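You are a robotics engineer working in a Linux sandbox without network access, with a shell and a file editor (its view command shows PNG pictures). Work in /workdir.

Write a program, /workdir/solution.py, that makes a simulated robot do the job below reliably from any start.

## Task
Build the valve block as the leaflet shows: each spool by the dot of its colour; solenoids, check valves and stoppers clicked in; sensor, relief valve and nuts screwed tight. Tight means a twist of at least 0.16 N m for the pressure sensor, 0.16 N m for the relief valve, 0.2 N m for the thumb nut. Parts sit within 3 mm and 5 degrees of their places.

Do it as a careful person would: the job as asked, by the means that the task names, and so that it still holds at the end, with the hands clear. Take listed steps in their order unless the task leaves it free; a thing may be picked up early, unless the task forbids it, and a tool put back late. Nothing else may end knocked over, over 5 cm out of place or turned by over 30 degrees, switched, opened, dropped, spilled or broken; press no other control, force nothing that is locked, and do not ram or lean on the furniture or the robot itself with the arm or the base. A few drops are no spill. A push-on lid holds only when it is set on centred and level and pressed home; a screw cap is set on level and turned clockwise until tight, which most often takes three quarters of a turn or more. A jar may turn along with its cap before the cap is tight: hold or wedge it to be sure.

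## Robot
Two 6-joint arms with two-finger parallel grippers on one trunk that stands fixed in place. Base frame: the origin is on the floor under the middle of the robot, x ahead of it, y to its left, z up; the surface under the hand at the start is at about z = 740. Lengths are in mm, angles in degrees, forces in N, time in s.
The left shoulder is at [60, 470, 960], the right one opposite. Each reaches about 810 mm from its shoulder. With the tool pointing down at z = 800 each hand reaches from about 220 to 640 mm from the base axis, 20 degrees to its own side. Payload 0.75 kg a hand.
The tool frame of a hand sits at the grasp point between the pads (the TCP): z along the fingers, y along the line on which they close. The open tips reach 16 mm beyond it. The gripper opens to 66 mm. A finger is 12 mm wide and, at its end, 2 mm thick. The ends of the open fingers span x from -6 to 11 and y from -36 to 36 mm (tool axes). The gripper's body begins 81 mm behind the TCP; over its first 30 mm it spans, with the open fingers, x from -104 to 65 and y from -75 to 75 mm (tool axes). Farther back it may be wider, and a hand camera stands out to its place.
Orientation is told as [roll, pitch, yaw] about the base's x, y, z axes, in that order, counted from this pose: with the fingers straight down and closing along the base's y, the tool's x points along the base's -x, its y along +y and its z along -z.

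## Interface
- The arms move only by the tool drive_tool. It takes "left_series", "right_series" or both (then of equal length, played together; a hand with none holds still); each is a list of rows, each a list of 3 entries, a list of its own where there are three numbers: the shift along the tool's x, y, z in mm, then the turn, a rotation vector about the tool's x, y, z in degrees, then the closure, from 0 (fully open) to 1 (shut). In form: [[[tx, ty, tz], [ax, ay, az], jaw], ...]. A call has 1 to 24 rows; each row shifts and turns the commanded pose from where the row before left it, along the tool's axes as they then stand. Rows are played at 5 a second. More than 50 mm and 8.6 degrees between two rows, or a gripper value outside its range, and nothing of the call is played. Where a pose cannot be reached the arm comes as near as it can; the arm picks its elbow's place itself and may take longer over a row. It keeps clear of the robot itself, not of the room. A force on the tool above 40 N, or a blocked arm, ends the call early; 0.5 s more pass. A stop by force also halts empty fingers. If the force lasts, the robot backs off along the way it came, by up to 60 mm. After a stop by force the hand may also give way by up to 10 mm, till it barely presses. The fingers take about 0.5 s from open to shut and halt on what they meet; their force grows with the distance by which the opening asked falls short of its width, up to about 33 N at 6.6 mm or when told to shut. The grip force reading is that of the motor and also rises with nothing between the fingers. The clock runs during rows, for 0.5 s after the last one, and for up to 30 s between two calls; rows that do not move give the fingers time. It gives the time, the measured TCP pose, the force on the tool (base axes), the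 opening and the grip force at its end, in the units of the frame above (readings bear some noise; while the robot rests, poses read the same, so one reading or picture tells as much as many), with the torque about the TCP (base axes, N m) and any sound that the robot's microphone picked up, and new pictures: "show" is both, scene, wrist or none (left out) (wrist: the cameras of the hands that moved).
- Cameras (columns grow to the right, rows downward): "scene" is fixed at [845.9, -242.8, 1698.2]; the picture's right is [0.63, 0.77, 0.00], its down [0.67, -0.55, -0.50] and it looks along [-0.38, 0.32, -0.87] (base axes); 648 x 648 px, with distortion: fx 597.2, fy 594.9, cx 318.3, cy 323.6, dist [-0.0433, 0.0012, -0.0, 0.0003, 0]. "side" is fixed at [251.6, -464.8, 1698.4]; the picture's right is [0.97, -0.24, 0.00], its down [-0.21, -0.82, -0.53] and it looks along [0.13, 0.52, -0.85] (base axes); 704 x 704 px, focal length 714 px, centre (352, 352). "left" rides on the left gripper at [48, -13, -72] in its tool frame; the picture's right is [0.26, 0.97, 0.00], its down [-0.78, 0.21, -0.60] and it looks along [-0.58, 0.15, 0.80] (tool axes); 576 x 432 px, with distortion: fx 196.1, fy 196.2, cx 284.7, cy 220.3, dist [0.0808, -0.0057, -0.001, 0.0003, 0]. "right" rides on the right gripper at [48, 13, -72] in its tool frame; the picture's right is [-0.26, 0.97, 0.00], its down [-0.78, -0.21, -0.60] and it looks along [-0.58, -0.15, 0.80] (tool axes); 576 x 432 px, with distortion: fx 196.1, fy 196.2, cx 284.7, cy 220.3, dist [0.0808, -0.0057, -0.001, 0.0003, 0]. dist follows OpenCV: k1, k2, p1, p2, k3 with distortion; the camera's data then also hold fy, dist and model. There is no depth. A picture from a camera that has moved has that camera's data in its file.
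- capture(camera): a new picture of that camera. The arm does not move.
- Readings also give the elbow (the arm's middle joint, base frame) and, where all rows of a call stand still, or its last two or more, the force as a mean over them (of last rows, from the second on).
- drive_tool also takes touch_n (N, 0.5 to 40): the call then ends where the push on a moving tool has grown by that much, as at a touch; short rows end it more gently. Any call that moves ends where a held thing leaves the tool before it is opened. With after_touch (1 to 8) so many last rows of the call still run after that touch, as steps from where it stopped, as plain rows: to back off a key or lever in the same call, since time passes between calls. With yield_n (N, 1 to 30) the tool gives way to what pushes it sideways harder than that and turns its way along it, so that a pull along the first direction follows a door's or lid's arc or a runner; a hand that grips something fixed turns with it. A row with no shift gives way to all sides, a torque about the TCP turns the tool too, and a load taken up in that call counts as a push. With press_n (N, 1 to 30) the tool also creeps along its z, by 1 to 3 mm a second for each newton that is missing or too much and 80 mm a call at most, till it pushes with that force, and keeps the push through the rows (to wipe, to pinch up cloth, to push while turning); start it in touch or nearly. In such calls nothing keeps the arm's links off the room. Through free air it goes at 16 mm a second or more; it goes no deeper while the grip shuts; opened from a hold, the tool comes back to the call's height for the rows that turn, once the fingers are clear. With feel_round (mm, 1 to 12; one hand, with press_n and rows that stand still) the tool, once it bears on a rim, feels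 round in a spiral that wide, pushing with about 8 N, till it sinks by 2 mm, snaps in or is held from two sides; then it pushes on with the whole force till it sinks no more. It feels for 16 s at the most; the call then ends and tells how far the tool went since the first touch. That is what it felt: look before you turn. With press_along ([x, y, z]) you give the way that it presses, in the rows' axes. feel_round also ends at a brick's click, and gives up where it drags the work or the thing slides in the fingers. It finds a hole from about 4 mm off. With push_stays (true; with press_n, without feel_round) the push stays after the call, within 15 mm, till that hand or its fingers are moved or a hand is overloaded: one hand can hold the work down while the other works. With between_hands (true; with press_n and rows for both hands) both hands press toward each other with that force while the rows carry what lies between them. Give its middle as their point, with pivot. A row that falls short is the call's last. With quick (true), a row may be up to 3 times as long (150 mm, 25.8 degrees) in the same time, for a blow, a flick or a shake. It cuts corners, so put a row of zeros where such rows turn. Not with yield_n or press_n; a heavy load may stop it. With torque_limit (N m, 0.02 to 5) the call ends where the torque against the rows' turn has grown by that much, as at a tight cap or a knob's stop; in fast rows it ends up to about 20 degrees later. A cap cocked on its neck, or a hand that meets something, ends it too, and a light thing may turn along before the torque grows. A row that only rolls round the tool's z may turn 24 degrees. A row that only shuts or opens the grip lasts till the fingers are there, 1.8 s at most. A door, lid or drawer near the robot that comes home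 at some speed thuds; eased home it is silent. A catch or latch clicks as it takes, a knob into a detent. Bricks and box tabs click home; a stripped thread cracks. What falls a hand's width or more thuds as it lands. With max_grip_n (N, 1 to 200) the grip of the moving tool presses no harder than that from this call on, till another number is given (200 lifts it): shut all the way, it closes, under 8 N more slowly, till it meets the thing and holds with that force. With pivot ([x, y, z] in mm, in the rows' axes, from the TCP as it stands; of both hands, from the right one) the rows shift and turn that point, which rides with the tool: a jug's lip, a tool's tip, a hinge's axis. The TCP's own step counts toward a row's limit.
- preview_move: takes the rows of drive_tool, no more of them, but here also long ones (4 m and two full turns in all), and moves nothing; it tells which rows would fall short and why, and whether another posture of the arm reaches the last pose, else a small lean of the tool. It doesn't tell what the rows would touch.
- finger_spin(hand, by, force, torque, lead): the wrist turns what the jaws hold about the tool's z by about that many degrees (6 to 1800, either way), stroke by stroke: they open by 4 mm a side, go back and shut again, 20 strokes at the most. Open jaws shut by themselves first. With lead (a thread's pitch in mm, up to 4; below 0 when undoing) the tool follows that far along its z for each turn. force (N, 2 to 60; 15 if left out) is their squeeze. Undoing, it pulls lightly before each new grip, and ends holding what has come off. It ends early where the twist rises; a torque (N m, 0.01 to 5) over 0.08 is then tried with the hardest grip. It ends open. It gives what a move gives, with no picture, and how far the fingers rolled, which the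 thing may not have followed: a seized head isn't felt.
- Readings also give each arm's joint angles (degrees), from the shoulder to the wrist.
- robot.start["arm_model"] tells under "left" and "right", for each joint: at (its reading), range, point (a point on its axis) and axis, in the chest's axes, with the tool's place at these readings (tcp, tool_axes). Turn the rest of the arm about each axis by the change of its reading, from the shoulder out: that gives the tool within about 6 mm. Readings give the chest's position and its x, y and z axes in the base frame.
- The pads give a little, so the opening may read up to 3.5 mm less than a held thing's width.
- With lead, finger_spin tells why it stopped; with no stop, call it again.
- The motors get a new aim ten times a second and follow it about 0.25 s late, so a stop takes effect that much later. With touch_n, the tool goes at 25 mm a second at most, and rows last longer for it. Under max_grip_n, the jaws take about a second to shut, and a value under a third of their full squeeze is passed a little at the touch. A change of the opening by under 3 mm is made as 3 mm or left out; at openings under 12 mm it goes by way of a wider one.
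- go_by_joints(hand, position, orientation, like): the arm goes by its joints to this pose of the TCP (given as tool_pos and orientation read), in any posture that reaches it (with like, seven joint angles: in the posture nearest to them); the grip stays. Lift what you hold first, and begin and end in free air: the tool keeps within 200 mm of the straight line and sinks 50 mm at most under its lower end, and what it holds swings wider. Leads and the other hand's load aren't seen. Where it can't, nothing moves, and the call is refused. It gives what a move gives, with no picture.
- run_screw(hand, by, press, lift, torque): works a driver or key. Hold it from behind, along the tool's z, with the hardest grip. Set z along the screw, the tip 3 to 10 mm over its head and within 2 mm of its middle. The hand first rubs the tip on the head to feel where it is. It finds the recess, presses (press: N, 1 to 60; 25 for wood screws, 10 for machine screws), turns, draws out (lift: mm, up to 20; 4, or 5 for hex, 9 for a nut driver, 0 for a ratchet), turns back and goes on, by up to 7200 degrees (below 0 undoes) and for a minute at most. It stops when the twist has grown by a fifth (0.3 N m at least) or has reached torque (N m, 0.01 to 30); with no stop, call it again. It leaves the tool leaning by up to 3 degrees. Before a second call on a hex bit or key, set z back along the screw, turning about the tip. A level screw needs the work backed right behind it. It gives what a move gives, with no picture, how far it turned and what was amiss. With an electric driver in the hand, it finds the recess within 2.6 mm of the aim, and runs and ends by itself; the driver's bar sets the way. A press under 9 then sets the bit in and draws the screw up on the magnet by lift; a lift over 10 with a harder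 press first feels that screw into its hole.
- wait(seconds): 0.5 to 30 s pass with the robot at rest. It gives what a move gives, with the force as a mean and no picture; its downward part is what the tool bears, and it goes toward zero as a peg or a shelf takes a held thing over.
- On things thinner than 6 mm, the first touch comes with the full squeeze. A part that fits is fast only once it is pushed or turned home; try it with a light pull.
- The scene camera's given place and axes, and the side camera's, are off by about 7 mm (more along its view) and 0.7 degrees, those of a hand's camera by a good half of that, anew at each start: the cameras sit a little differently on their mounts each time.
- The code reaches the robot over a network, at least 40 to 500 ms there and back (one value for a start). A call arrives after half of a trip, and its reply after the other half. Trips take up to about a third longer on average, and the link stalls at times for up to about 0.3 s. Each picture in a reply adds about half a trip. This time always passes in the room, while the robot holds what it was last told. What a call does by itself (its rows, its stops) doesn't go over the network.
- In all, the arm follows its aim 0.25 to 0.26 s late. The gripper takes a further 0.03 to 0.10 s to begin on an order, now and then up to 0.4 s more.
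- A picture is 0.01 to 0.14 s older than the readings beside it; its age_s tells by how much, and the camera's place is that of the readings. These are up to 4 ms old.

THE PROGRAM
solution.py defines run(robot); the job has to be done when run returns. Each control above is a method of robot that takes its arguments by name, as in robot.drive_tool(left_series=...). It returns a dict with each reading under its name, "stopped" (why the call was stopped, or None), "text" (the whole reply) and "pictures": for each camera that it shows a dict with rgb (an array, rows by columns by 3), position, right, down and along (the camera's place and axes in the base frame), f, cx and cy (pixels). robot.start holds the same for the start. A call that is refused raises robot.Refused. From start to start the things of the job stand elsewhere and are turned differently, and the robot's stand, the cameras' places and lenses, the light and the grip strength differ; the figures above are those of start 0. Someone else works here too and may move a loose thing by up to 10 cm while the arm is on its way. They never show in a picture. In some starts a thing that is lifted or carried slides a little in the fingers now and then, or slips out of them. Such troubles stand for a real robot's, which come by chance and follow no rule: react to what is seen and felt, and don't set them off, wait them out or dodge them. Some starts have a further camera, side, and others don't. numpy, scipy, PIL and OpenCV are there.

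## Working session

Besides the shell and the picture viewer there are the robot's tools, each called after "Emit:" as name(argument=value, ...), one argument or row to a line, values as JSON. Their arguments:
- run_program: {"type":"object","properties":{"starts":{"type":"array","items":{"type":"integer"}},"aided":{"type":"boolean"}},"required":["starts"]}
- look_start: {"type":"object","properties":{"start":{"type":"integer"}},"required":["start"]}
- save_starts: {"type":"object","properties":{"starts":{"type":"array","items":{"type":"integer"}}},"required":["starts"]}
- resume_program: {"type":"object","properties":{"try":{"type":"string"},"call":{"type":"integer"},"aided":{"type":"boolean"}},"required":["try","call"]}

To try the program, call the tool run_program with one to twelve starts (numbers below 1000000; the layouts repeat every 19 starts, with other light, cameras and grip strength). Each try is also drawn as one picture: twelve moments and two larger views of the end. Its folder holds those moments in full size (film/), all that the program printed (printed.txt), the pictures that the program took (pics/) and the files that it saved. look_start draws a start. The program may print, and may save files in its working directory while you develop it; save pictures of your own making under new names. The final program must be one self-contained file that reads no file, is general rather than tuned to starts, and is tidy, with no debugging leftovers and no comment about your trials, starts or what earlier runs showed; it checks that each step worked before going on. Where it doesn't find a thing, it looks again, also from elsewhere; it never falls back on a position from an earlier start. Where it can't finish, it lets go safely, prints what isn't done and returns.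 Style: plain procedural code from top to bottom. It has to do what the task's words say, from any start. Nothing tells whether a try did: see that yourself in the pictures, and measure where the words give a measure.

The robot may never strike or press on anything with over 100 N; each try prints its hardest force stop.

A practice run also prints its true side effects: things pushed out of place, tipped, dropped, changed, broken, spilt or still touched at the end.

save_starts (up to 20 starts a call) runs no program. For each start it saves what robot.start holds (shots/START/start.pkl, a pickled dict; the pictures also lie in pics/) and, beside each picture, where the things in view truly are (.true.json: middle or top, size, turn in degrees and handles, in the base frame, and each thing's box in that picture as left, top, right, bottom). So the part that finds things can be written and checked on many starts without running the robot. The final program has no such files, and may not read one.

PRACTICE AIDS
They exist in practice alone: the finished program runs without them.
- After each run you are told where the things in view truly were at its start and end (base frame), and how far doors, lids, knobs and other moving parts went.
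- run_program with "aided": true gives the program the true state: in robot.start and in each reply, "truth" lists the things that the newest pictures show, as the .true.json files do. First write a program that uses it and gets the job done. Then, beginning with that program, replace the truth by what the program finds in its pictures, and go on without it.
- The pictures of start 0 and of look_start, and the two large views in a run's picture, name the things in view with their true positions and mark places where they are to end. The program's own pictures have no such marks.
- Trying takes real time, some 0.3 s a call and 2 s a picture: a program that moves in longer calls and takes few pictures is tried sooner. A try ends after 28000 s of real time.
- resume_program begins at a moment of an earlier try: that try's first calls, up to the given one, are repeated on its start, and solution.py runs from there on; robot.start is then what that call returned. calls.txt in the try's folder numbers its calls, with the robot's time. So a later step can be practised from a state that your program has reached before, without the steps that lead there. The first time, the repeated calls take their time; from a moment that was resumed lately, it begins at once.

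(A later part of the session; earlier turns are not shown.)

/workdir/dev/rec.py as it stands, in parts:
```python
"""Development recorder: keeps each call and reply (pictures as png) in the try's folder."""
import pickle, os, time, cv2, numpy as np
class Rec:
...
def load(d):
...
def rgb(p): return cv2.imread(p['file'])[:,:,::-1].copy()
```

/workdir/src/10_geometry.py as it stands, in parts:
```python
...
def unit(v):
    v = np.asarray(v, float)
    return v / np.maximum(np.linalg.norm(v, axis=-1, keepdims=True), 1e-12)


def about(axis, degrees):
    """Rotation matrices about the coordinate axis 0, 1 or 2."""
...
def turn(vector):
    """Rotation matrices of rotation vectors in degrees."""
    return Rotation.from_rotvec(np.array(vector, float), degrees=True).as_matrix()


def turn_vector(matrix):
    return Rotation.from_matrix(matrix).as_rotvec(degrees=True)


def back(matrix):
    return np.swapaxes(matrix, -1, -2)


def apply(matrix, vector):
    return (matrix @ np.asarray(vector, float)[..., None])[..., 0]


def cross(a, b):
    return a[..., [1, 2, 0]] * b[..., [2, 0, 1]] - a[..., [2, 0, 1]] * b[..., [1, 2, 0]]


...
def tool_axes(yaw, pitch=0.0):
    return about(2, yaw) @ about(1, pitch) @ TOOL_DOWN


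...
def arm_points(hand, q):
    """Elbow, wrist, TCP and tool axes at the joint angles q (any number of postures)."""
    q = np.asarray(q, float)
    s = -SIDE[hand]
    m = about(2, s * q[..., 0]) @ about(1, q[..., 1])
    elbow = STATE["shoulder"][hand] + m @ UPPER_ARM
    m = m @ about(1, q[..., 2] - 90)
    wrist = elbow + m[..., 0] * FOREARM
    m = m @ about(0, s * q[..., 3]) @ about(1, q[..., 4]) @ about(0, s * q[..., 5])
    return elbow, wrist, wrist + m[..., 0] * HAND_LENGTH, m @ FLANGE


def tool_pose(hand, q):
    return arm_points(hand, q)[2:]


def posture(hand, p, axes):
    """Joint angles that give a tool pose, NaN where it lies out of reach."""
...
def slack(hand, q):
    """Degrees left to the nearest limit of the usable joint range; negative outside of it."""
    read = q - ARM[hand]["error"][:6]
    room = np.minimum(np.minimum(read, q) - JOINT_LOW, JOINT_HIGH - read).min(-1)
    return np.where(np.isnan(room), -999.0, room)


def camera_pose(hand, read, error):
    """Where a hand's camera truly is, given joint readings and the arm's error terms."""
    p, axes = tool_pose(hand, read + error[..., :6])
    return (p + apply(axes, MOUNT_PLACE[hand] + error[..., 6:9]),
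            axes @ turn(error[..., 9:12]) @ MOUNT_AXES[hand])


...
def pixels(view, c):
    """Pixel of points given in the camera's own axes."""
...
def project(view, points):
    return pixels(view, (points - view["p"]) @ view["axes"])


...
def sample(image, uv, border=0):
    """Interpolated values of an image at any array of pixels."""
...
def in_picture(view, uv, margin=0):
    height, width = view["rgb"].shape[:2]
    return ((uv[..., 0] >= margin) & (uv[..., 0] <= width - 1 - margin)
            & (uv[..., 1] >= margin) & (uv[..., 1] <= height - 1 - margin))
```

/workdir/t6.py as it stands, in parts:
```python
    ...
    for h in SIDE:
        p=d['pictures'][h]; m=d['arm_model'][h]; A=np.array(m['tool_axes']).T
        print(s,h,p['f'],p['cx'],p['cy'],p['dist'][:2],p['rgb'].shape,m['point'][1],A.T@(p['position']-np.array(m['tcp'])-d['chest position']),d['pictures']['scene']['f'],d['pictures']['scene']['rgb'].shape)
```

View /workdir/v/a.png

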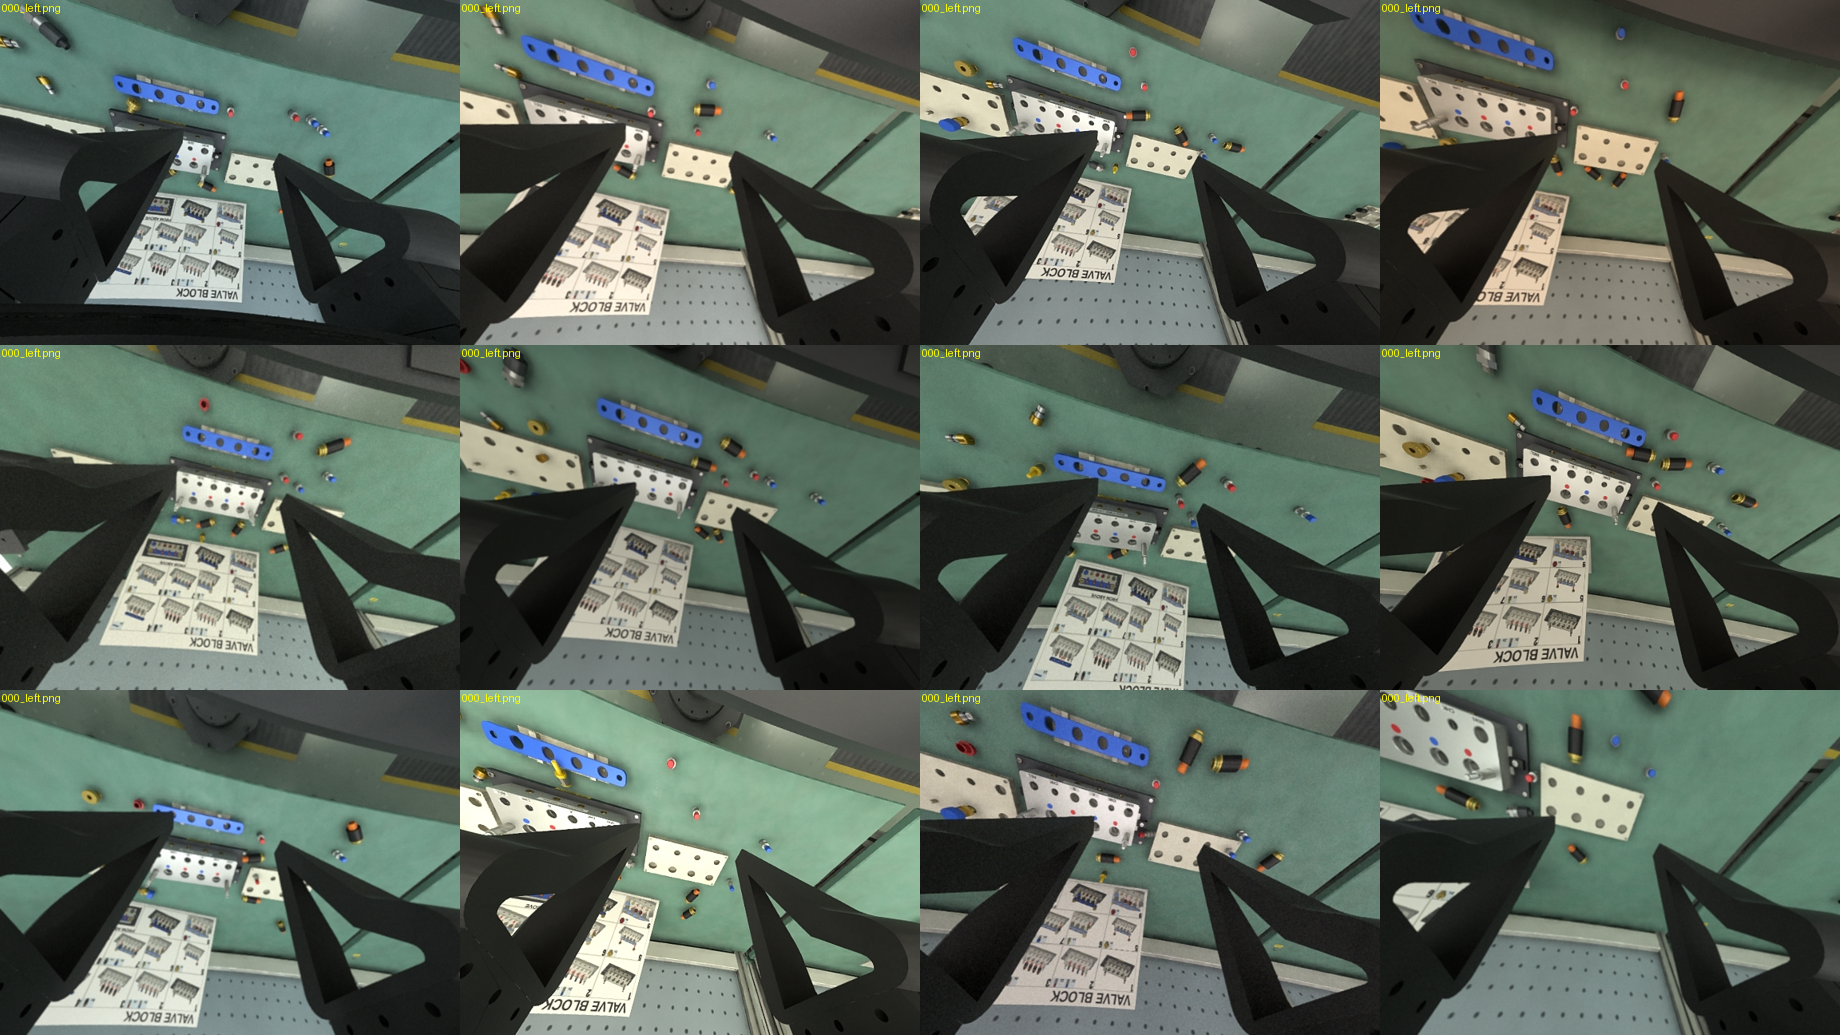

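```bash
cd /workdir; cat > src/00_head.py <<'E'
"""Builds the valve block."""
import cv2
import numpy as np
from scipy import ndimage
from scipy.spatial.transform import Rotation

cv2.setNumThreads(1)

# ---------------------------------------------------------------- the robot

UP = np.array([0.0, 0.0, 1.0])
SIDE = {"left": 1, "right": -1}
UPPER_ARM = np.array([59.55, 0.0, 300.0])
FOREARM = 300.0
HAND_LENGTH = 200.0
FLANGE = np.array([[0.0, 0, 1], [0, 1, 0], [-1, 0, 0]])
TOOL_DOWN = np.diag([-1.0, 1, -1])
JOINT_LOW = np.array([-100.0, -70, 17, -125, 16, -168])
JOINT_HIGH = np.array([100.0, 67, 165, 125, 122, 168])
FULL_OPENING = 66.0
MOUNT_PLACE = {"left": np.array([48.4, -12.9, -71.8]), "right": np.array([48.4, 12.9, -72.2])}
MOUNT_AXES = {hand: np.array([[0.2562 * s, -0.7759, -0.5766], [0.9666, 0.2053 * s, 0.1532 * s], [0.0, -0.5965, 0.8026]])
              for hand, s in SIDE.items()}

# ---------------------------------------------------------------- the fixtures

TABLE_Z = 740.0
BORE_X, DOT_X, PORT_X = 22.0, 2.0, -28.0
BORE_Y = (66.0, 22.0, -22.0, -66.0)
STUD_Y = (96.0, -96.0)
# Round marks on the top face of each fixture: x, y and radius, from the middle of that face.
FIXTURES = {
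    "block": {"top": 57.0, "half": (48.0, 110.0), "marks": np.array(
        [(DOT_X, y, 4.9) for y in BORE_Y] + [(BORE_X, y, 11.95) for y in BORE_Y]
        + [(PORT_X, y, r) for y, r in ((90, 9.6), (54, 6.1), (18, 8.75), (-18, 8.75), (-54, 6.1), (-90, 7.45))])},
    "long tray": {"top": 17.0, "half": (58.0, 120.0), "marks": np.array(
        [(-32, y, r) for y, r in ((100, 9.5), (50, 6.1), (0, 6.4), (-50, 8.4), (-100, 8.3))] + [(30, 90, 9.4)], float)},
    "short tray": {"top": 17.0, "half": (58.0, 110.0), "marks": np.array(
        [(-30, y, 8.35) for y in (87, 29, -29, -87)] + [(30, y, 11.6) for y in (87, 29, -29, -87)], float)},
}

ARM = {}
STATE = {}


E
cat > src/20_motion.py <<'E'
# ---------------------------------------------------------------- moving

def take_readings(reply):
    for hand, arm in ARM.items():
        if hand + "_joint angles" not in reply:
            continue
        read = np.delete(np.array(reply[hand + "_joint angles"], float), 2)
        roll, pitch, yaw = reply[hand + "_orientation"]
        axes = about(2, yaw) @ about(1, pitch) @ about(0, roll) @ TOOL_DOWN
        solved = posture(hand, np.array(reply[hand + "_tool_pos"], float), axes)
        arm["read"] = (read + solved) / 2 if np.abs(solved - read).max() < 0.4 else read
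        arm["width"] = float(reply[hand + "_width"])
        arm["force"] = np.array(reply[hand + "_wrist_force"], float)
    STATE["time"] = reply.get("time", STATE.get("time", 0.0))
    return reply


def call(control, **arguments):
    return take_readings(getattr(STATE["robot"], control)(**arguments))


def joints_now(hand):
    return ARM[hand]["read"] + ARM[hand]["error"][:6]


def pose_now(hand):
    return tool_pose(hand, joints_now(hand))


def closure(opening):
    return float(np.clip(1 - opening / FULL_OPENING, 0, 1))


def still_rows(hand, count):
    return [[[0.0, 0.0, 0.0], [0.0, 0.0, 0.0], ARM[hand]["jaw"]]] * count


def rows_through(hand, orders):
    """Rows that lead the commanded pose through these joint orders."""
    rows, last = [], ARM[hand]["order"]
    for order in orders:
        (p, q), (a, b) = tool_pose(hand, np.array([last, order]))
        pieces = int(max(np.linalg.norm(q - p) / 46, np.linalg.norm(turn_vector(a.T @ b)) / 8.0)) + 1
        places, axes = tool_pose(hand, np.linspace(last, order, pieces + 1))
        for k in range(pieces):
            rows.append([(axes[k].T @ (places[k + 1] - places[k])).tolist(),
                         turn_vector(axes[k].T @ axes[k + 1]).tolist(), ARM[hand]["jaw"]])
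        last = order
    return rows


def play(hand, orders, rest=0, show="none", **options):
    """Drives through joint orders, then rests for some rows. Ends at the first stop."""
    rows = rows_through(hand, orders) + still_rows(hand, rest)
    if len(orders):
        ARM[hand]["order"] = np.array(orders[-1], float)
    for first in range(0, len(rows), 24):
        last = first + 24 >= len(rows)
        reply = call("drive_tool", **{hand + "_series": rows[first:first + 24]}, show=show if last else "none", **options)
        if reply["stopped"]:
            break
    return reply


E
cat > src/30_fixtures.py <<'E'
# ---------------------------------------------------------------- pictures

def make_view(picture, camera):
    """A picture with its camera's data, placed by the present calibration."""
    u, _, v = np.linalg.svd(np.array([picture["right"], picture["down"], picture["along"]], float).T)
    view = {"camera": camera, "rgb": np.ascontiguousarray(picture["rgb"]),
            "f": np.array([picture["f"], picture.get("fy", picture["f"])], float),
            "centre": np.array([picture["cx"], picture["cy"]], float),
            "dist": np.array(picture.get("dist", np.zeros(5)), float),
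            "told": (np.array(picture["position"], float), u @ v)}
    if camera in SIDE:
        view["read"], view["width"] = ARM[camera]["read"].copy(), ARM[camera]["width"]
    place_view(view)
    view["hidden"] = hidden_pixels(view)
    return view


def place_view(view):
    camera = view["camera"]
    if camera in SIDE:
        view["p"], view["axes"] = camera_pose(camera, view["read"], ARM[camera]["error"])
    else:
        error = STATE["camera error"][camera]
        view["p"], view["axes"] = view["told"][0] + error[:3], turn(error[3:]) @ view["told"][1]


def hidden_pixels(view):
    hidden = np.zeros(view["rgb"].shape[:2], np.uint8)
    if view["camera"] in SIDE:
        dark = cv2.GaussianBlur(view["rgb"].max(2), (0, 0), 1.5) < 42
        labels, _ = ndimage.label(dark)
        low = np.unique(labels[-40:])
        hidden = cv2.dilate(np.isin(labels, low[low > 0]).astype(np.uint8), np.ones((7, 7), np.uint8))
    return hidden


def unseen(view, uv):
    return sample(view["hidden"], uv, 1) > 0


# ---------------------------------------------------------------- fixtures and calibration

def on_fixture(name, points):
    """Base-frame places of points given from the middle of a fixture's top face."""
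    pose = STATE["fixture"][name]
    return pose[:3] + np.asarray(points, float) @ about(2, pose[3]).T


def ring(count):
    a = np.arange(count) * 2 * np.pi / count
    return np.stack([np.cos(a), np.sin(a), 0 * a], 1)


def mark_points(name, count, scale=1.0, extra=0.0):
    marks = FIXTURES[name]["marks"]
    return (marks * [1, 1, 0])[:, None] + ring(count)[None] * (marks[:, 2] * scale + extra)[:, None, None]


def log_green(view):
    if "log green" not in view:
        view["log green"] = np.log(cv2.GaussianBlur(view["rgb"][..., 1].astype(np.float32), (0, 0), 0.7) + 10)
    return view["log green"]


def find_fixture(view, name):
    """Looks over the whole bench for a fixture's pattern of marks. Gives the match and its pose."""
    step, z = 2.0, TABLE_Z + FIXTURES[name]["top"]
    xs, ys = np.arange(150, 900, step), np.arange(-800, 800, step)
    grid = np.stack(np.meshgrid(xs, ys, [z], indexing="ij"), -1)[:, :, 0]
    uv = project(view, grid)
    flat = sample(log_green(view), uv)
    pale = sample(cv2.GaussianBlur(view["rgb"].min(2), (0, 0), 0.7), uv).astype(np.float32)
    pale = np.clip(pale / np.percentile(pale[pale > 0], 97), 0, 0.8)
    contrast = {}
    for radius in np.unique(FIXTURES[name]["marks"][:, 2].round()):
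        around = np.zeros((21, 21), np.uint8)
        around[tuple((10 + ring(12)[:, :2].T * (radius + 4) / step).round().astype(int))] = 1
        inside = cv2.GaussianBlur(flat, (0, 0), radius / step / 3)
        level = np.clip(cv2.erode(flat, around) - inside, 0, 0.35) * cv2.erode(pale, around) ** 2
        contrast[radius] = cv2.dilate(level, np.ones((3, 3))) / (0.35 * 0.64)
    best = (0.0, None)
    for yaw in np.arange(-30, 31, 2.0):
        total = 0
        for mark in FIXTURES[name]["marks"]:
            shift = np.round(about(2, yaw) @ (mark * [1, 1, 0]) / step).astype(int)
            total = total + np.roll(contrast[mark[2].round()], -shift[:2], (0, 1))
        total = cv2.GaussianBlur(total, (0, 0), 0.8) / len(FIXTURES[name]["marks"])
        at = np.unravel_index(total.argmax(), total.shape)
        if total[at] > best[0]:
            best = (float(total[at]), np.append(grid[at], yaw))
    return best


def catch_fixture(view, name, degrees):
    """Turns and shifts a view's camera until the fixture's marks fall on dark spots of the picture."""
    image, marks = log_green(view), len(FIXTURES[name]["marks"])
    points = np.concatenate([mark_points(name, 4, 0.5), mark_points(name, 8, 1.0, 3.0)], 1)
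    c = (on_fixture(name, points).reshape(-1, 3) - view["p"]) @ view["axes"]

    def score(x):
        uv = pixels(view, (c - x[:, None, 3:]) @ turn(x[:, :3])).reshape(len(x), marks, 12, 2)
        value, out = sample(image, uv), unseen(view, uv).any(2)
        step = np.sort(value[..., 4:], 2)[..., :4].mean(2) - value[..., :4].mean(2)
        return (np.clip(step, -0.1, 0.4) * ~out).sum(1)

    pans, rolls = np.arange(-degrees, degrees + 0.1, 1.0), np.arange(-2, 3) * degrees / 3.5
    x = np.stack(np.meshgrid(pans, pans, rolls, [0], [0], [0]), -1).reshape(-1, 6)
    x = x[np.argsort(-score(x))[:12]]
    random = np.random.default_rng(0)
    distance = np.linalg.norm(c, axis=1).mean()
    for size in (1.0, 1.0, 0.7, 0.7, 0.5, 0.5, 0.3, 0.2):
        jump = random.normal(size=(len(x), 30, 6)) * [0.6, 0.6, 1.2, 5, 5, 5] * size
        jump[..., :2] += np.degrees(jump[..., [4, 3]] * [1, -1] / distance)
        jump[:, 0] = 0
        tried = x[:, None] + jump
        scores = score(tried.reshape(-1, 6)).reshape(len(x), -1)
        x = tried[np.arange(len(x)), scores.argmax(1)]
    x = x[scores.max(1).argmax()]
    return view["p"] + view["axes"] @ x[3:], view["axes"] @ turn(x[:3])


def mark_edges(view, name, reach):
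    """Points on the rims of a fixture's marks, each with the edge found near it and the rim's normal there."""
    points = on_fixture(name, mark_points(name, 24))
    uv = project(view, points)
    along = np.roll(uv, -1, 1) - np.roll(uv, 1, 1)
    normal = unit(along[..., ::-1] * [1, -1])
    normal *= np.sign(((uv - uv.mean(1, keepdims=True)) * normal).sum(-1, keepdims=True))
    offsets = np.arange(-reach - 1, reach + 1.01, 0.25)
    line = uv[:, :, None] + normal[:, :, None] * offsets[:, None]
    green = sample(view["rgb"][..., 1].astype(np.float32), line)
    slope = ndimage.gaussian_filter1d(green, 2.5, axis=2, order=1)[..., 4:-4]
    k = slope.argmax(2)
    inner = np.clip(k, 1, slope.shape[2] - 2)
    a, b, c = (np.take_along_axis(slope, (inner + d)[..., None], 2)[..., 0] for d in (-1, 0, 1))
    offset = offsets[inner + 4] + 0.125 * (a - c) / np.minimum(a - 2 * b + c, -1e-6)
    outer = green[..., -3:].mean(2)
    good = ((k == inner) & (b > 0.012 * outer) & ~unseen(view, line).any(2)
            & (np.linalg.norm(along, axis=2).min(1, keepdims=True) > 0.7))
    if good.any():
        good &= outer > 0.55 * np.percentile(outer[good], 75)
    return points[good], (uv + normal * offset[..., None])[good], normal[good], np.nonzero(good)[0]


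def fit_fixture(view, name, start, spread, reaches):
    """The camera pose that puts a fixture's marks on their edges in the picture, with its certainty."""
    trial = dict(view)
    trial["p"], trial["axes"] = start
    prior, x = np.diag(1 / np.repeat(spread, 3) ** 2), np.zeros(6)
    for reach in reaches:
        points, found, normal, mark = mark_edges(trial, name, reach)
        if len(points) < 30:
            return None
        for _ in range(3):
            tried = x + np.vstack([np.zeros(6), np.eye(6) * 0.01])
            c = (points - start[0] - tried[:, None, :3]) @ (turn(tried[:, 3:]) @ start[1])
            miss = ((pixels(view, c) - found) * normal).sum(2)
            slope = (miss[1:] - miss[0]).T / 0.01
            weight = 1 / (1 + (miss[0] / (0.25 * reach)) ** 2)
            information = slope.T @ (slope * weight[:, None])
            x = x - np.linalg.solve(information + prior, slope.T @ (weight * miss[0]) + prior @ x)
        trial["p"], trial["axes"] = start[0] + x[:3], turn(x[3:]) @ start[1]
    hits = np.bincount(mark[np.abs(miss[0]) < 0.6], minlength=len(FIXTURES[name]["marks"]))
    return {"p": trial["p"], "axes": trial["axes"], "information": information, "marks": int((hits >= 13).sum()),
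            "points": int(hits.sum())}


def sight(view, name, degrees):
    """Measures a view against a fixture and keeps that for the calibration. Tells whether it worked."""
    if degrees > 2:
        fit = fit_fixture(view, name, catch_fixture(view, name, degrees), (30.0, 8.0), (4, 3, 2, 2))
    else:
        fit = fit_fixture(view, name, (view["p"], view["axes"]), (4.0, 1.5), (4, 3, 2, 2))
    if fit is None or fit["marks"] < (7 if name == "block" else 4):
        return False
    pose, frame = STATE["fixture"][name], about(2, STATE["fixture"][name][3])
    scatter = np.linalg.inv(fit["information"] + np.eye(6) * 1e-4) * 1.5 + np.diag(np.repeat([0.25, 0.06], 3) ** 2)
    STATE["sightings"].append({"camera": view["camera"], "read": view.get("read"), "told": view["told"], "fixture": name,
                               "p": frame.T @ (fit["p"] - pose[:3]), "axes": frame.T @ fit["axes"],
                               "weight": np.linalg.cholesky(np.linalg.inv(scatter)).T})
    return True


def calibrate():
    """Fits the arms' joint and camera errors and the fixtures' places to all sightings."""
    cameras, names = list(STATE["camera error"]), list(STATE["fixture"])
    x = np.concatenate([ARM[hand]["error"] for hand in SIDE] + [STATE["camera error"][c] for c in cameras]
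                       + [STATE["fixture"][n] for n in names])
    first = 24 + 6 * len(cameras)
    spread = np.concatenate([[1.5, 1.0, 1.0, 4, 3, 4, 5, 5, 5, 0.4, 0.4, 0.4]] * 2
                            + [[8, 8, 10, 0.7, 0.7, 0.7]] * len(cameras) + [[200, 200, 1.0, 20]] * len(names))
    expected = np.append(np.zeros(first), x[first:])
    expected[first + 2::4] = [TABLE_Z + FIXTURES[n]["top"] for n in names]

    def misses(x):
        out = []
        for seen in STATE["sightings"]:
            if seen["camera"] in SIDE:
                at = 12 * list(SIDE).index(seen["camera"])
                p, axes = camera_pose(seen["camera"], seen["read"], x[:, at:at + 12])
            else:
                at = 24 + 6 * cameras.index(seen["camera"])
                p, axes = seen["told"][0] + x[:, at:at + 3], turn(x[:, at + 3:at + 6]) @ seen["told"][1]
            pose = x[:, first + 4 * names.index(seen["fixture"]):][:, :4]
            frame = about(2, pose[:, 3])
            miss = np.hstack([p - pose[:, :3] - apply(frame, seen["p"]), turn_vector(axes @ back(frame @ seen["axes"]))])
            out.append(miss @ seen["weight"].T)
        return np.stack(out, 1)

    for scale in (1e3, 30, 10, 5, 4, 4):
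        miss = misses(x + np.vstack([np.zeros(len(x)), np.eye(len(x)) * 0.01]))
        slope = (miss[1:] - miss[0]).reshape(len(x), -1).T / 0.01
        weight = np.repeat(1 / (1 + (miss[0] ** 2).sum(1) / scale ** 2), 6)
        information = slope.T @ (slope * weight[:, None]) + np.diag(spread ** -2.0)
        x = x - np.linalg.solve(information, slope.T @ (weight * miss[0].ravel()) + (x - expected) / spread ** 2)
    for k, hand in enumerate(SIDE):
        ARM[hand]["error"] = x[12 * k:12 * k + 12].copy()
    for k, camera in enumerate(cameras):
        STATE["camera error"][camera] = x[24 + 6 * k:30 + 6 * k].copy()
    for k, name in enumerate(names):
        STATE["fixture"][name] = x[first + 4 * k:first + 4 * k + 4].copy()
    STATE["scatter"] = np.linalg.inv(information)
    return np.linalg.norm(miss[0], axis=1)


def begin(robot):
    start = robot.start
    STATE.clear()
    STATE.update({"robot": robot, "fixture": {}, "sightings": [],
                  "camera error": {camera: np.zeros(6) for camera in start["pictures"] if camera not in SIDE},
                  "shoulder": {hand: np.array([0.0, 0.0, start["chest position"][2]]) + start["arm_model"][hand]["point"][1]
                               for hand in SIDE}})
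    for hand in SIDE:
        ARM[hand] = {"error": np.zeros(12), "jaw": 0.0, "held": None}
    take_readings(start)
    for arm in ARM.values():
        arm["order"] = arm["read"].copy()


E
cat > build.py <<'E'
import glob,sys
body=''.join(open(f).read() for f in sorted(glob.glob('/workdir/src/*.py'))).rstrip()+'\n'
open('/workdir/dev/sol.py','w').write(body)
if len(sys.argv)>1:
    extra='' if sys.argv[1]=='final' else '\n\n'+open(sys.argv[1]).read()
    open('/workdir/solution.py','w').write(body+extra)
E
cat > dev/off.py <<'E'
import os; os.environ['OPENBLAS_NUM_THREADS']='1'
import sys,pickle,time,json,glob; sys.path.insert(0,'/workdir/dev')
from sol import *; import sol
from rec import load, rgb
np.set_printoptions(precision=2,suppress=True,linewidth=170)
class Fake:
    def __init__(s,st): s.start=st
def shot(s):
    d=pickle.load(open(f'/workdir/shots/{s}/start.pkl','rb')); begin(Fake(d)); return d
def truth(s):
    seen={}
    for f in glob.glob(f'/workdir/shots/{s}/pics/*.true.json'):
        for t in json.load(open(f))['things']: seen[(t['name'],tuple(t['centre']))]=t
    return list(seen.values())
def pic(p): return dict(p,rgb=rgb(p))
def save(a,n='a'): cv2.imwrite(f'/workdir/v/{n}.png',np.ascontiguousarray(a[:,:,::-1]))
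def tile(ims,cols):
    h=max(i.shape[0] for i in ims); w=max(i.shape[1] for i in ims); W=np.zeros((h*((len(ims)+cols-1)//cols),w*cols,3),np.uint8)
    for k,i in enumerate(ims): W[k//cols*h:k//cols*h+i.shape[0],k%cols*w:k%cols*w+i.shape[1]]=i
    return W
E
python3 build.py; cat > t7.py <<'E'
from dev.off import *
for s in range(19):
    d=shot(s); st=[t for t in truth(s) if 'strap' in t['name']][0]['centre']; o=f'{s} '
    for c in ('scene','side'):
        v=make_view(d['pictures'][c],c)
        for n in FIXTURES:
            sc,p=find_fixture(v,n); o+='%.2f %4d %4d %2d | '%(sc,p[0]-st[0],p[1]-st[1],p[3])
    print(o)
E
time python3 t7.py
```

```text
0 0.99  126    0  0 | 0.99  172 -278  0 | 0.81  172  272  0 | 0.37  120   -4  2 | 0.99  166 -282  0 | 0.71  164  270  0 | 
1 0.65  118   -2  0 | 0.69  162 -282  0 | 1.00  162  272  0 | 0.49  110  -16 -2 | 0.98  154 -292  0 | 0.37   84 -166  8 | 
2 0.85  124  -14  0 | 0.99  168 -290  0 | 0.89  166  258  0 | 0.73  128   10  0 | 0.35  172  100  0 | 1.00  172  282  0 | 
3 0.75  138  -16  0 | 0.77  188 -304  2 | 0.90  178  266  0 | 0.73  140  -24  0 | 0.82  186 -310  0 | 0.87  186  254  0 | 
4 0.45  140    0  0 | 0.78  184 -284  0 | 0.99  188  278  0 | 0.99  130    8  0 | 0.92  174 -270  0 | 0.99  176  284  0 | 
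5 0.72  120    6  0 | 0.68  164 -268  0 | 0.99  166  276  0 | 0.67  134  -22  0 | 0.67  180 -304  0 | 1.00  178  258  0 | 
6 0.79  122    6  0 | 0.41  146   22  0 | 0.86  170  280  0 | 0.87  136    4  0 | 0.50  182 -276  0 | 1.00  180  278  0 | 
7 0.70  138   -2  0 | 0.95  184 -284  0 | 1.00  182  272  0 | 0.87  122    4  0 | 0.99  166 -280  0 | 1.00  166  278  0 | 
8 0.86  109    2  0 | 0.82  155 -280  0 | 1.00  153  276  0 | 0.71  125    6  0 | 0.99  171 -274  0 | 0.37  171  282  0 | 
9 0.67  118  -36  0 | 0.45  162 -326  0 | 0.93  162  250  0 | 0.97  118   -2  0 | 0.71  160 -282  0 | 0.90  166  272  0 | 
10 0.97  138   -4  0 | 0.85  182 -280  0 | 0.98  184  266  0 | 0.42  138   -4  0 | 0.88  182 -284  0 | 1.00  184  266  0 | 
11 0.95  122  -12  0 | 0.96  170 -288  0 | 0.86  164  262  0 | 0.28   82 -288  0 | 0.99  164 -278  0 | 0.51  164  278  0 | 
12 0.64  120  -26  0 | 0.74  164 -316  0 | 0.99  166  256  0 | 0.91  122    4  0 | 0.99  166 -276  0 | 0.99  168  278  0 | 
13 0.97  126   -4  0 | 0.84  168 -284  0 | 0.99  172  272  0 | 0.79  118   -6  0 | 0.51  162 -286  0 | 0.99  162  272  0 | 
14 0.62  122  -22  0 | 0.63  166 -308  0 | 0.92  166  256  0 | 0.85  122  -18  0 | 0.84  166 -290  0 | 0.88  166  250  0 | 
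15 0.80  124   14  0 | 0.82  172 -272  0 | 0.99  170  294  0 | 0.89  116   -8  0 | 0.83  160 -286  0 | 0.87  160  266  0 | 
16 0.97  126   -4  0 | 0.99  172 -284  0 | 0.94  172  268  0 | 0.70  118   16  0 | 0.50  160 -260  0 | 0.91  162  288  0 | 
17 0.85  126   10  0 | 0.99  174 -268  0 | 0.87  170  286  0 | 0.79  126   -6  0 | 0.99  170 -284  0 | 0.89  172  266  0 | 
18 0.91  124    4  0 | 0.83  166 -278  0 | 0.89  172  278  0 | 0.47  122    8  0 | 0.91  166 -274  0 | 0.74  168  288  0 | 
real	0m21.556s
user	0m19.945s
sys	0m1.379s
```

```bash
cd /workdir; cat > dev/devbase.py <<'E'
import sys, time, pickle, traceback
sys.path.insert(0, '/workdir/dev')
from rec import Rec
np.set_printoptions(precision=2, suppress=True, linewidth=170)
LOG = open('log.txt', 'w', buffering=1)
def log(*a): print('[%d|%.0f]' % (STATE['robot'].n, STATE.get('time', 0)), *a, file=LOG)
def swing0(hand, q, rest=2, show='none', **kw):
    return play(hand, [q - ARM[hand]['error'][:6]], rest, show, **kw)
def look_q(hand, target, dist, yaw, pitch, row=110):
    axes = tool_axes(yaw, pitch); d = unit([0, (row - 220) / 200, 1]) @ MOUNT_AXES[hand].T
    p = target - apply(axes, d * dist + MOUNT_PLACE[hand] + ARM[hand]['error'][6:9])
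    return posture(hand, p, axes), p
def snap(hand, q):
    r = swing0(hand, q, 2, 'wrist'); return make_view(r['pictures'][hand], hand)
def park0(hand): swing0(hand, posture(hand, np.array([300., SIDE[hand] * 560, 1020]), tool_axes(0)), 0)
def dev_cal(hands=SIDE, count=7):
    for h in SIDE: park0(h)
    vs = [make_view(call('capture', camera=c)['pictures'][c], c) for c in STATE['camera error']]
    for n in FIXTURES: STATE['fixture'][n] = max((find_fixture(v, n) for v in vs), key=lambda a: a[0])[1]
    for v in vs:
        for n in FIXTURES: log(v['camera'], n, sight(v, n, 3))
    log(calibrate(), STATE['fixture'])
    for h in hands:
        yaw, pitch, di = [a.ravel() for a in np.meshgrid(np.arange(-180, 180, 15.), np.arange(-40, 41, 10.), [200, 260])]
        Q = []
        for n in ('block', 'short tray' if h == 'left' else 'long tray'):
            q, p = look_q(h, STATE['fixture'][n][:3], di[:, None], yaw, pitch)
            ok = (slack(h, q) > 6) & (p[:, 2] > 895) & (p[:, 0] < STATE['fixture']['block'][0] + 90) & (np.abs(q[:, 5]) < 130); q = q[ok]
            w = np.array([1, 2, 1, 1, 1, .5]); ch = [q[np.abs(q[:, 3:] - [0, 80, 0]).sum(1).argmin()]]
            for k in range(count - 3 if n == 'block' else 1):
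                ch.append(q[np.min([np.linalg.norm((q - c) * w, axis=1) for c in ch], 0).argmax()])
            Q += ch
        first = Q.pop(0); Q = [first] + sorted(Q, key=lambda q: q[5])
        for k, q in enumerate(Q):
            v = snap(h, q); t = time.time()
            ok = [sight(v, n, 10 if k < 1 else 5 if k < 4 else 3) for n in FIXTURES if in_picture(v, project(v, STATE['fixture'][n][:3]), 20)]
            m = calibrate(); log(h, q.round(), ok, m[-2:], ARM[h]['error'], time.time() - t)
        park0(h)
    log(STATE['fixture'], m)
def run(robot):
    begin(Rec(robot))
    try: experiment()
    except Exception: traceback.print_exc(); traceback.print_exc(file=LOG)
E
cat dev/devbase.py > dev/e2.py; cat >> dev/e2.py <<'E'
def experiment():
    dev_cal(); T = STATE['robot'].start['truth']; B = STATE['fixture']['block']
    mode = 'parts' if abs(T[0]['centre'][0] - 460) < 1 else 'control'
    pickle.dump((ARM, {k: v for k, v in STATE.items() if k != 'robot'}), open('cal.pkl', 'wb'))
    if mode == 'parts':
        for h, tg in (('left', (609, 486, 764)), ('left', (277, 328, 754)), ('left', (553, 138, 763)), ('left', (542, 52, 751)), ('right', (305, -83, 753)), ('right', (351, -300, 753)),
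                      ('right', (357, -234, 748)), ('right', (622, -262, 752)), ('right', (520, -139, 775))):
            if h == 'right': park0('left') if ARM['left']['read'][0] > 0 else 0
            tg = np.array(tg, float)
            yaw, pitch = [a.ravel() for a in np.meshgrid(np.arange(-180, 180, 10.), [-35, -25, 0, 10])]
            axes = tool_axes(yaw, pitch); p = tg + np.array([0, 0, 45.]) - apply(axes, [14, 0, 0]) * [1, 1, 0]
            p[:, 2] = max(812, tg[2] + 50) if abs(tg[1] - 100) > 120 else 830
            q = posture(h, p, axes); ok = slack(h, q) > 4; ch = []
            for pt, n in ((0, 2), (-25, 2)):
                i = np.nonzero(ok & (pitch == pt))[0]
                if len(i): ch += [i[k] for k in np.linspace(len(i) * .2, len(i) * .8 - .01, n).astype(int)]
            ch = sorted(ch, key=lambda i: q[i, 5])
            if not ch: continue
            swing0(h, posture(h, p[ch[0]] + [0, 0, 90], axes[ch[0]]), 0) if slack(h, posture(h, p[ch[0]] + [0, 0, 90], axes[ch[0]])) > 0 else 0
            for i in ch:
                up = posture(h, p[i] + [0, 0, 60], axes[i])
                if slack(h, up) < 0: continue
                swing0(h, up, 0); STATE['robot'].note = dict(tg=tg); snap(h, q[i]); swing0(h, up, 0)
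        park0('right')
        h = 'left'
        for p, pt in (((640, 170, 960), -55), ((640, 30, 960), -55)):
            q = posture(h, np.array(p, float), tool_axes(-20, pt)); log('leaflet', q)
            if slack(h, q) > -15: snap(h, q)
        park0('left')
        for h in SIDE:
            snap(h, posture(h, np.array([330., SIDE[h] * 520, 860]), tool_axes(0, 30)))
            for o in (44, 25, 10, 0):
                ARM[h]['jaw'] = closure(o); r = play(h, [], 5, 'wrist'); log(h, o, r[h + '_width'], r[h + '_grip_force'])
            ARM[h]['jaw'] = 0.; park0(h)
        h = 'right'; z = unit([.99, 0, .15]); y = unit(np.cross(z, [.143, .352, -.925]))
        A = np.array([np.cross(y, z), y, z]).T
        for roll in (0, 90, -90):
            q = posture(h, np.array([345., -317, 1310]), A @ about(2, roll)); log('show', q)
            if np.isfinite(q).all() and abs(q[5]) < 172: swing0(h, q, 3); call('capture', camera='side')
    else:
        h = 'left' if B[1] > 0 else 'right'
        p = on_fixture('block', [-8, 44 * SIDE[h], 70]); A = tool_axes(0); q0 = posture(h, p, A); ARM[h]['jaw'] = 1.
        swing0(h, posture(h, p + [0, 0, 60], A), 0); swing0(h, q0, 3)
        def st(tag, r): log(tag, 'lag', ARM[h]['read'] - ARM[h]['order'], 'q', joints_now(h) - q0, 'p', pose_now(h)[0] - p, 'F', ARM[h]['force'], r['stopped'])
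        for j, steps in ((0, [.3, .3, .3, .3, -.3, -.3, -.3, -.3]), (1, [-.5] * 5 + [.5] * 5), (2, [-.5] * 4 + [.5] * 4), (4, [.4] * 3 + [-.4] * 3)):
            for d in steps:
                st('j%d %+.1f' % (j, d), play(h, [ARM[h]['order'] + np.eye(6)[j] * d], 1))
        st('wait', call('wait', seconds=4))
        line = lambda a, b, n: [posture(h, p + [0, 0, z], A) - ARM[h]['error'][:6] for z in np.linspace(a, b, n + 1)[1:]]
        for tn in (4, 10):
            r = play(h, line(0, -80, 16), 0, touch_n=tn); st('touch', r); log(r['text'].split('time')[0], r['text'][-200:])
            st('still', play(h, [], 3))
            ARM[h]['order'] = ARM[h]['read'].copy(); z = pose_now(h)[0][2] - p[2]
            st('up', play(h, line(z, 0, 3), 2))
            r = call('go_by_joints', hand=h, position=tool_pose(h, q0 - ARM[h]['error'][:6])[0].tolist(), orientation=Rotation.from_matrix(tool_pose(h, q0 - ARM[h]['error'][:6])[1] @ TOOL_DOWN).as_euler('xyz', degrees=True).tolist())
            ARM[h]['order'] = q0 - ARM[h]['error'][:6]; st('gbj', r); st('still', play(h, [], 2))
        st('down', play(h, line(0, -45, 4), 1))
        for pn in (5, 20):
            r = play(h, [], 12, press_n=pn); st('press', r); log(r['text'].split('time')[0], r['text'][-200:]); st('still', play(h, [], 2))
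        ARM[h]['order'] = ARM[h]['read'].copy(); z = pose_now(h)[0][2] - p[2]
        st('up', play(h, line(z, 0, 3), 2))
        log(STATE['robot'].preview_move(**{h + '_series': [[[0, 0, -900], [0, 0, 0], 1]]})['text'])
E
python3 build.py dev/e2.py
```

```text
(no output)
```

Emit:
run_program(
  starts=[0,10],
  aided=true,
)

```text
start 0: the program ran to its end; ended at 2 s after 2 calls; force stops 0; side effects: none; picture: runs/004_start0/film.png
truly, at the start (base frame, mm): red spool middle [460.0, 346.0, 768.0], turned -90.0 degrees; blue spool middle [609.0, 486.0, 764.0], turned -44.0 degrees; red spool middle [485.0, 253.0, 764.0], turned -166.0 degrees; blue spool middle [460.0, 404.0, 768.0], turned -90.0 degrees; oil strainer middle [553.0, 138.0, 763.0], turned -94.0 degrees; retaining strap middle [320.0, 100.0, 758.0], turned -90.0 degrees; shift solenoid middle [675.0, 340.0, 754.0], turned -20.0 degrees; shift solenoid middle [277.0, 328.0, 754.0], turned 5.0 degrees; shift solenoid middle [353.0, 258.0, 754.0], turned 97.0 degrees; shift solenoid middle [597.0, 97.0, 754.0], turned -82.0 degrees; check valve middle [363.0, -65.0, 748.0], turned -12.0 degrees; port stopper middle [542.0, 52.0, 751.0], turned -148.0 degrees; thumb nut middle [305.0, -83.0, 753.0], turned -144.0 degrees; check valve middle [357.0, -234.0, 748.0], turned -83.0 degrees; port stopper middle [344.0, -133.0, 751.0], turned -49.0 degrees; thumb nut middle [351.0, -300.0, 753.0], turned -10.0 degrees
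truly, at the end (base frame, mm): red spool middle [460.0, 346.0, 768.0], turned -90.0 degrees; blue spool middle [609.0, 486.0, 764.0], turned -44.0 degrees; red spool middle [485.0, 253.0, 764.0], turned -166.0 degrees; blue spool middle [460.0, 404.0, 768.0], turned -90.0 degrees; oil strainer middle [553.0, 138.0, 763.0], turned -94.0 degrees; retaining strap middle [320.0, 100.0, 758.0], turned -90.0 degrees; shift solenoid middle [675.0, 340.0, 754.0], turned -20.0 degrees; shift solenoid middle [277.0, 328.0, 754.0], turned 5.0 degrees; shift solenoid middle [353.0, 258.0, 754.0], turned 97.0 degrees; shift solenoid middle [597.0, 97.0, 754.0], turned -82.0 degrees; check valve middle [363.0, -65.0, 748.0], turned -12.0 degrees; port stopper middle [542.0, 52.0, 751.0], turned -148.0 degrees; thumb nut middle [305.0, -83.0, 753.0], turned -144.0 degrees; check valve middle [357.0, -234.0, 748.0], turned -83.0 degrees; port stopper middle [344.0, -133.0, 751.0], turned -49.0 degrees; thumb nut middle [351.0, -300.0, 753.0], turned -10.0 degrees
Traceback (most recent call last):
  File "solution.py", line 542, in run
    try: experiment()
         ~~~~~~~~~~^^
  File "solution.py", line 545, in experiment
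    dev_cal(); T = STATE['robot'].start['truth']; B = STATE['fixture']['block']
    ~~~~~~~^^
  File "solution.py", line 517, in dev_cal
    for h in SIDE: park0(h)
                   ~~~~~^^^
  File "solution.py", line 515, in park0
    def park0(hand): swing0(hand, posture(hand, np.array([300., SIDE[hand] * 560, 1020]), tool_axes(0)), 0)
                     ~~~~~~^^^^^^^^^^^^^^^^^^^^^^^^^^^^^^^^^^^^^^^^^^^^^^^^^^^^^^^^^^^^^^^^^^^^^^^^^^^^^^^^
  File "solution.py", line 508, in swing0
    return play(hand, [q - ARM[hand]['error'][:6]], rest, show, **kw)
  File "solution.py", line 256, in play
    reply = call("drive_tool", **{hand + "_series": rows[first:first + 24]}, show=show if last else "none", **options)
  File "solution.py", line 216, in call
    return take_readings(getattr(STATE["robot"], control)(**arguments))
                         ~~~~~~~~~~~~~~~~~~~~~~~~~~~~~~~~^^^^^^^^^^^^^
  File "/workdir/dev/rec.py", line 16, in call
    t=time.time(); rep=getattr(s.r,name)(**kw); s.n+=1; s.put(name,kw,rep,time.time()-t); return rep
                       ~~~~~~~~~~~~~~~~~^^^^^^
Refused: row 1 steps farther than a row can; nothing moved

start 10: the program ran to its end; ended at 0 s after 1 calls; force stops 0; side effects: none; picture: runs/004_start10/film.png
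truly, at the start (base frame, mm): red spool middle [341.0, 62.0, 764.0], turned -148.0 degrees; blue spool middle [373.0, 256.0, 764.0], turned -48.0 degrees; red spool middle [267.0, -10.0, 764.0], turned -67.0 degrees; blue spool middle [521.0, 231.0, 764.0], turned 88.0 degrees; oil strainer middle [348.0, -210.0, 759.0], turned 89.0 degrees; retaining strap middle [320.0, -200.0, 758.0], turned -90.0 degrees; shift solenoid middle [708.0, 148.0, 754.0], turned -29.0 degrees; shift solenoid middle [598.0, -131.0, 754.0], turned 100.0 degrees; shift solenoid middle [559.0, -239.0, 754.0], turned 18.0 degrees; shift solenoid middle [611.0, 136.0, 754.0], turned 161.0 degrees; check valve middle [402.0, -356.0, 748.0], turned -40.0 degrees; port stopper middle [382.0, -532.0, 751.0], turned -44.0 degrees; thumb nut middle [574.0, -322.0, 753.0], turned 31.0 degrees; check valve middle [458.0, -478.0, 759.0], turned -90.0 degrees; port stopper middle [343.0, -408.0, 751.0], turned 29.0 degrees; thumb nut middle [313.0, -358.0, 753.0], turned 30.0 degrees
truly, at the end (base frame, mm): red spool middle [341.0, 62.0, 764.0], turned -148.0 degrees; blue spool middle [373.0, 256.0, 764.0], turned -48.0 degrees; red spool middle [267.0, -10.0, 764.0], turned -67.0 degrees; blue spool middle [521.0, 231.0, 764.0], turned 88.0 degrees; oil strainer middle [348.0, -210.0, 759.0], turned 89.0 degrees; retaining strap middle [320.0, -200.0, 758.0], turned -90.0 degrees; shift solenoid middle [708.0, 148.0, 754.0], turned -29.0 degrees; shift solenoid middle [598.0, -131.0, 754.0], turned 100.0 degrees; shift solenoid middle [559.0, -239.0, 754.0], turned 18.0 degrees; shift solenoid middle [611.0, 136.0, 754.0], turned 161.0 degrees; check valve middle [402.0, -356.0, 748.0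], turned -40.0 degrees; port stopper middle [382.0, -532.0, 751.0], turned -44.0 degrees; thumb nut middle [574.0, -322.0, 753.0], turned 31.0 degrees; check valve middle [458.0, -478.0, 759.0], turned -90.0 degrees; port stopper middle [343.0, -408.0, 751.0], turned 29.0 degrees; thumb nut middle [313.0, -358.0, 753.0], turned 30.0 degrees
Traceback (most recent call last):
  File "solution.py", line 542, in run
    try: experiment()
         ~~~~~~~~~~^^
  File "solution.py", line 545, in experiment
    dev_cal(); T = STATE['robot'].start['truth']; B = STATE['fixture']['block']
    ~~~~~~~^^
  File "solution.py", line 517, in dev_cal
    for h in SIDE: park0(h)
                   ~~~~~^^^
  File "solution.py", line 515, in park0
    def park0(hand): swing0(hand, posture(hand, np.array([300., SIDE[hand] * 560, 1020]), tool_axes(0)), 0)
                     ~~~~~~^^^^^^^^^^^^^^^^^^^^^^^^^^^^^^^^^^^^^^^^^^^^^^^^^^^^^^^^^^^^^^^^^^^^^^^^^^^^^^^^
  File "solution.py", line 508, in swing0
    return play(hand, [q - ARM[hand]['error'][:6]], rest, show, **kw)
  File "solution.py", line 256, in play
    reply = call("drive_tool", **{hand + "_series": rows[first:first + 24]}, show=show if last else "none", **options)
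  File "solution.py", line 216, in call
    return take_readings(getattr(STATE["robot"], control)(**arguments))
                         ~~~~~~~~~~~~~~~~~~~~~~~~~~~~~~~~^^^^^^^^^^^^^
  File "/workdir/dev/rec.py", line 16, in call
    t=time.time(); rep=getattr(s.r,name)(**kw); s.n+=1; s.put(name,kw,rep,time.time()-t); return rep
                       ~~~~~~~~~~~~~~~~~^^^^^^
Refused: row 1 steps farther than a row can; nothing moved
```

```bash
cd /workdir; cat runs/004_start10/log.txt | cut -c1-230
```

```text
Traceback (most recent call last):
  File "solution.py", line 542, in run
    try: experiment()
         ~~~~~~~~~~^^
  File "solution.py", line 545, in experiment
    dev_cal(); T = STATE['robot'].start['truth']; B = STATE['fixture']['block']
    ~~~~~~~^^
  File "solution.py", line 517, in dev_cal
    for h in SIDE: park0(h)
                   ~~~~~^^^
  File "solution.py", line 515, in park0
    def park0(hand): swing0(hand, posture(hand, np.array([300., SIDE[hand] * 560, 1020]), tool_axes(0)), 0)
                     ~~~~~~^^^^^^^^^^^^^^^^^^^^^^^^^^^^^^^^^^^^^^^^^^^^^^^^^^^^^^^^^^^^^^^^^^^^^^^^^^^^^^^^
  File "solution.py", line 508, in swing0
    return play(hand, [q - ARM[hand]['error'][:6]], rest, show, **kw)
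  File "solution.py", line 256, in play
    reply = call("drive_tool", **{hand + "_series": rows[first:first + 24]}, show=show if last else "none", **options)
  File "solution.py", line 216, in call
    return take_readings(getattr(STATE["robot"], control)(**arguments))
                         ~~~~~~~~~~~~~~~~~~~~~~~~~~~~~~~~^^^^^^^^^^^^^
  File "/workdir/dev/rec.py", line 16, in call
    t=time.time(); rep=getattr(s.r,name)(**kw); s.n+=1; s.put(name,kw,rep,time.time()-t); return rep
                       ~~~~~~~~~~~~~~~~~^^^^^^
Refused: row 1 steps farther than a row can; nothing moved
```

```bash
cd /workdir; python3 - <<'E'
s=open('src/20_motion.py').read()
a=s.index('        (p, q), (a, b) = tool_pose'); b=s.index('        for k in range(pieces):')
s=s[:a]+'''        share = np.linspace(0, 1, 25)
        places, axes = tool_pose(hand, last + share[:, None] * (order - last))
        steps = np.maximum(np.linalg.norm(np.diff(places, axis=0), axis=1) / 46,
                           np.linalg.norm(turn_vector(back(axes[:-1]) @ axes[1:]), axis=1) / 7.9)
        gone = np.append(0, np.cumsum(steps + 1e-9))
        pieces = int(gone[-1]) + 1
        share = np.interp(np.linspace(0, gone[-1], pieces + 1), gone, share)
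        places, axes = tool_pose(hand, last + share[:, None] * (order - last))
'''+s[b:]
open('src/20_motion.py','w').write(s)
E
python3 build.py dev/e2.py
```

```text
(no output)
```

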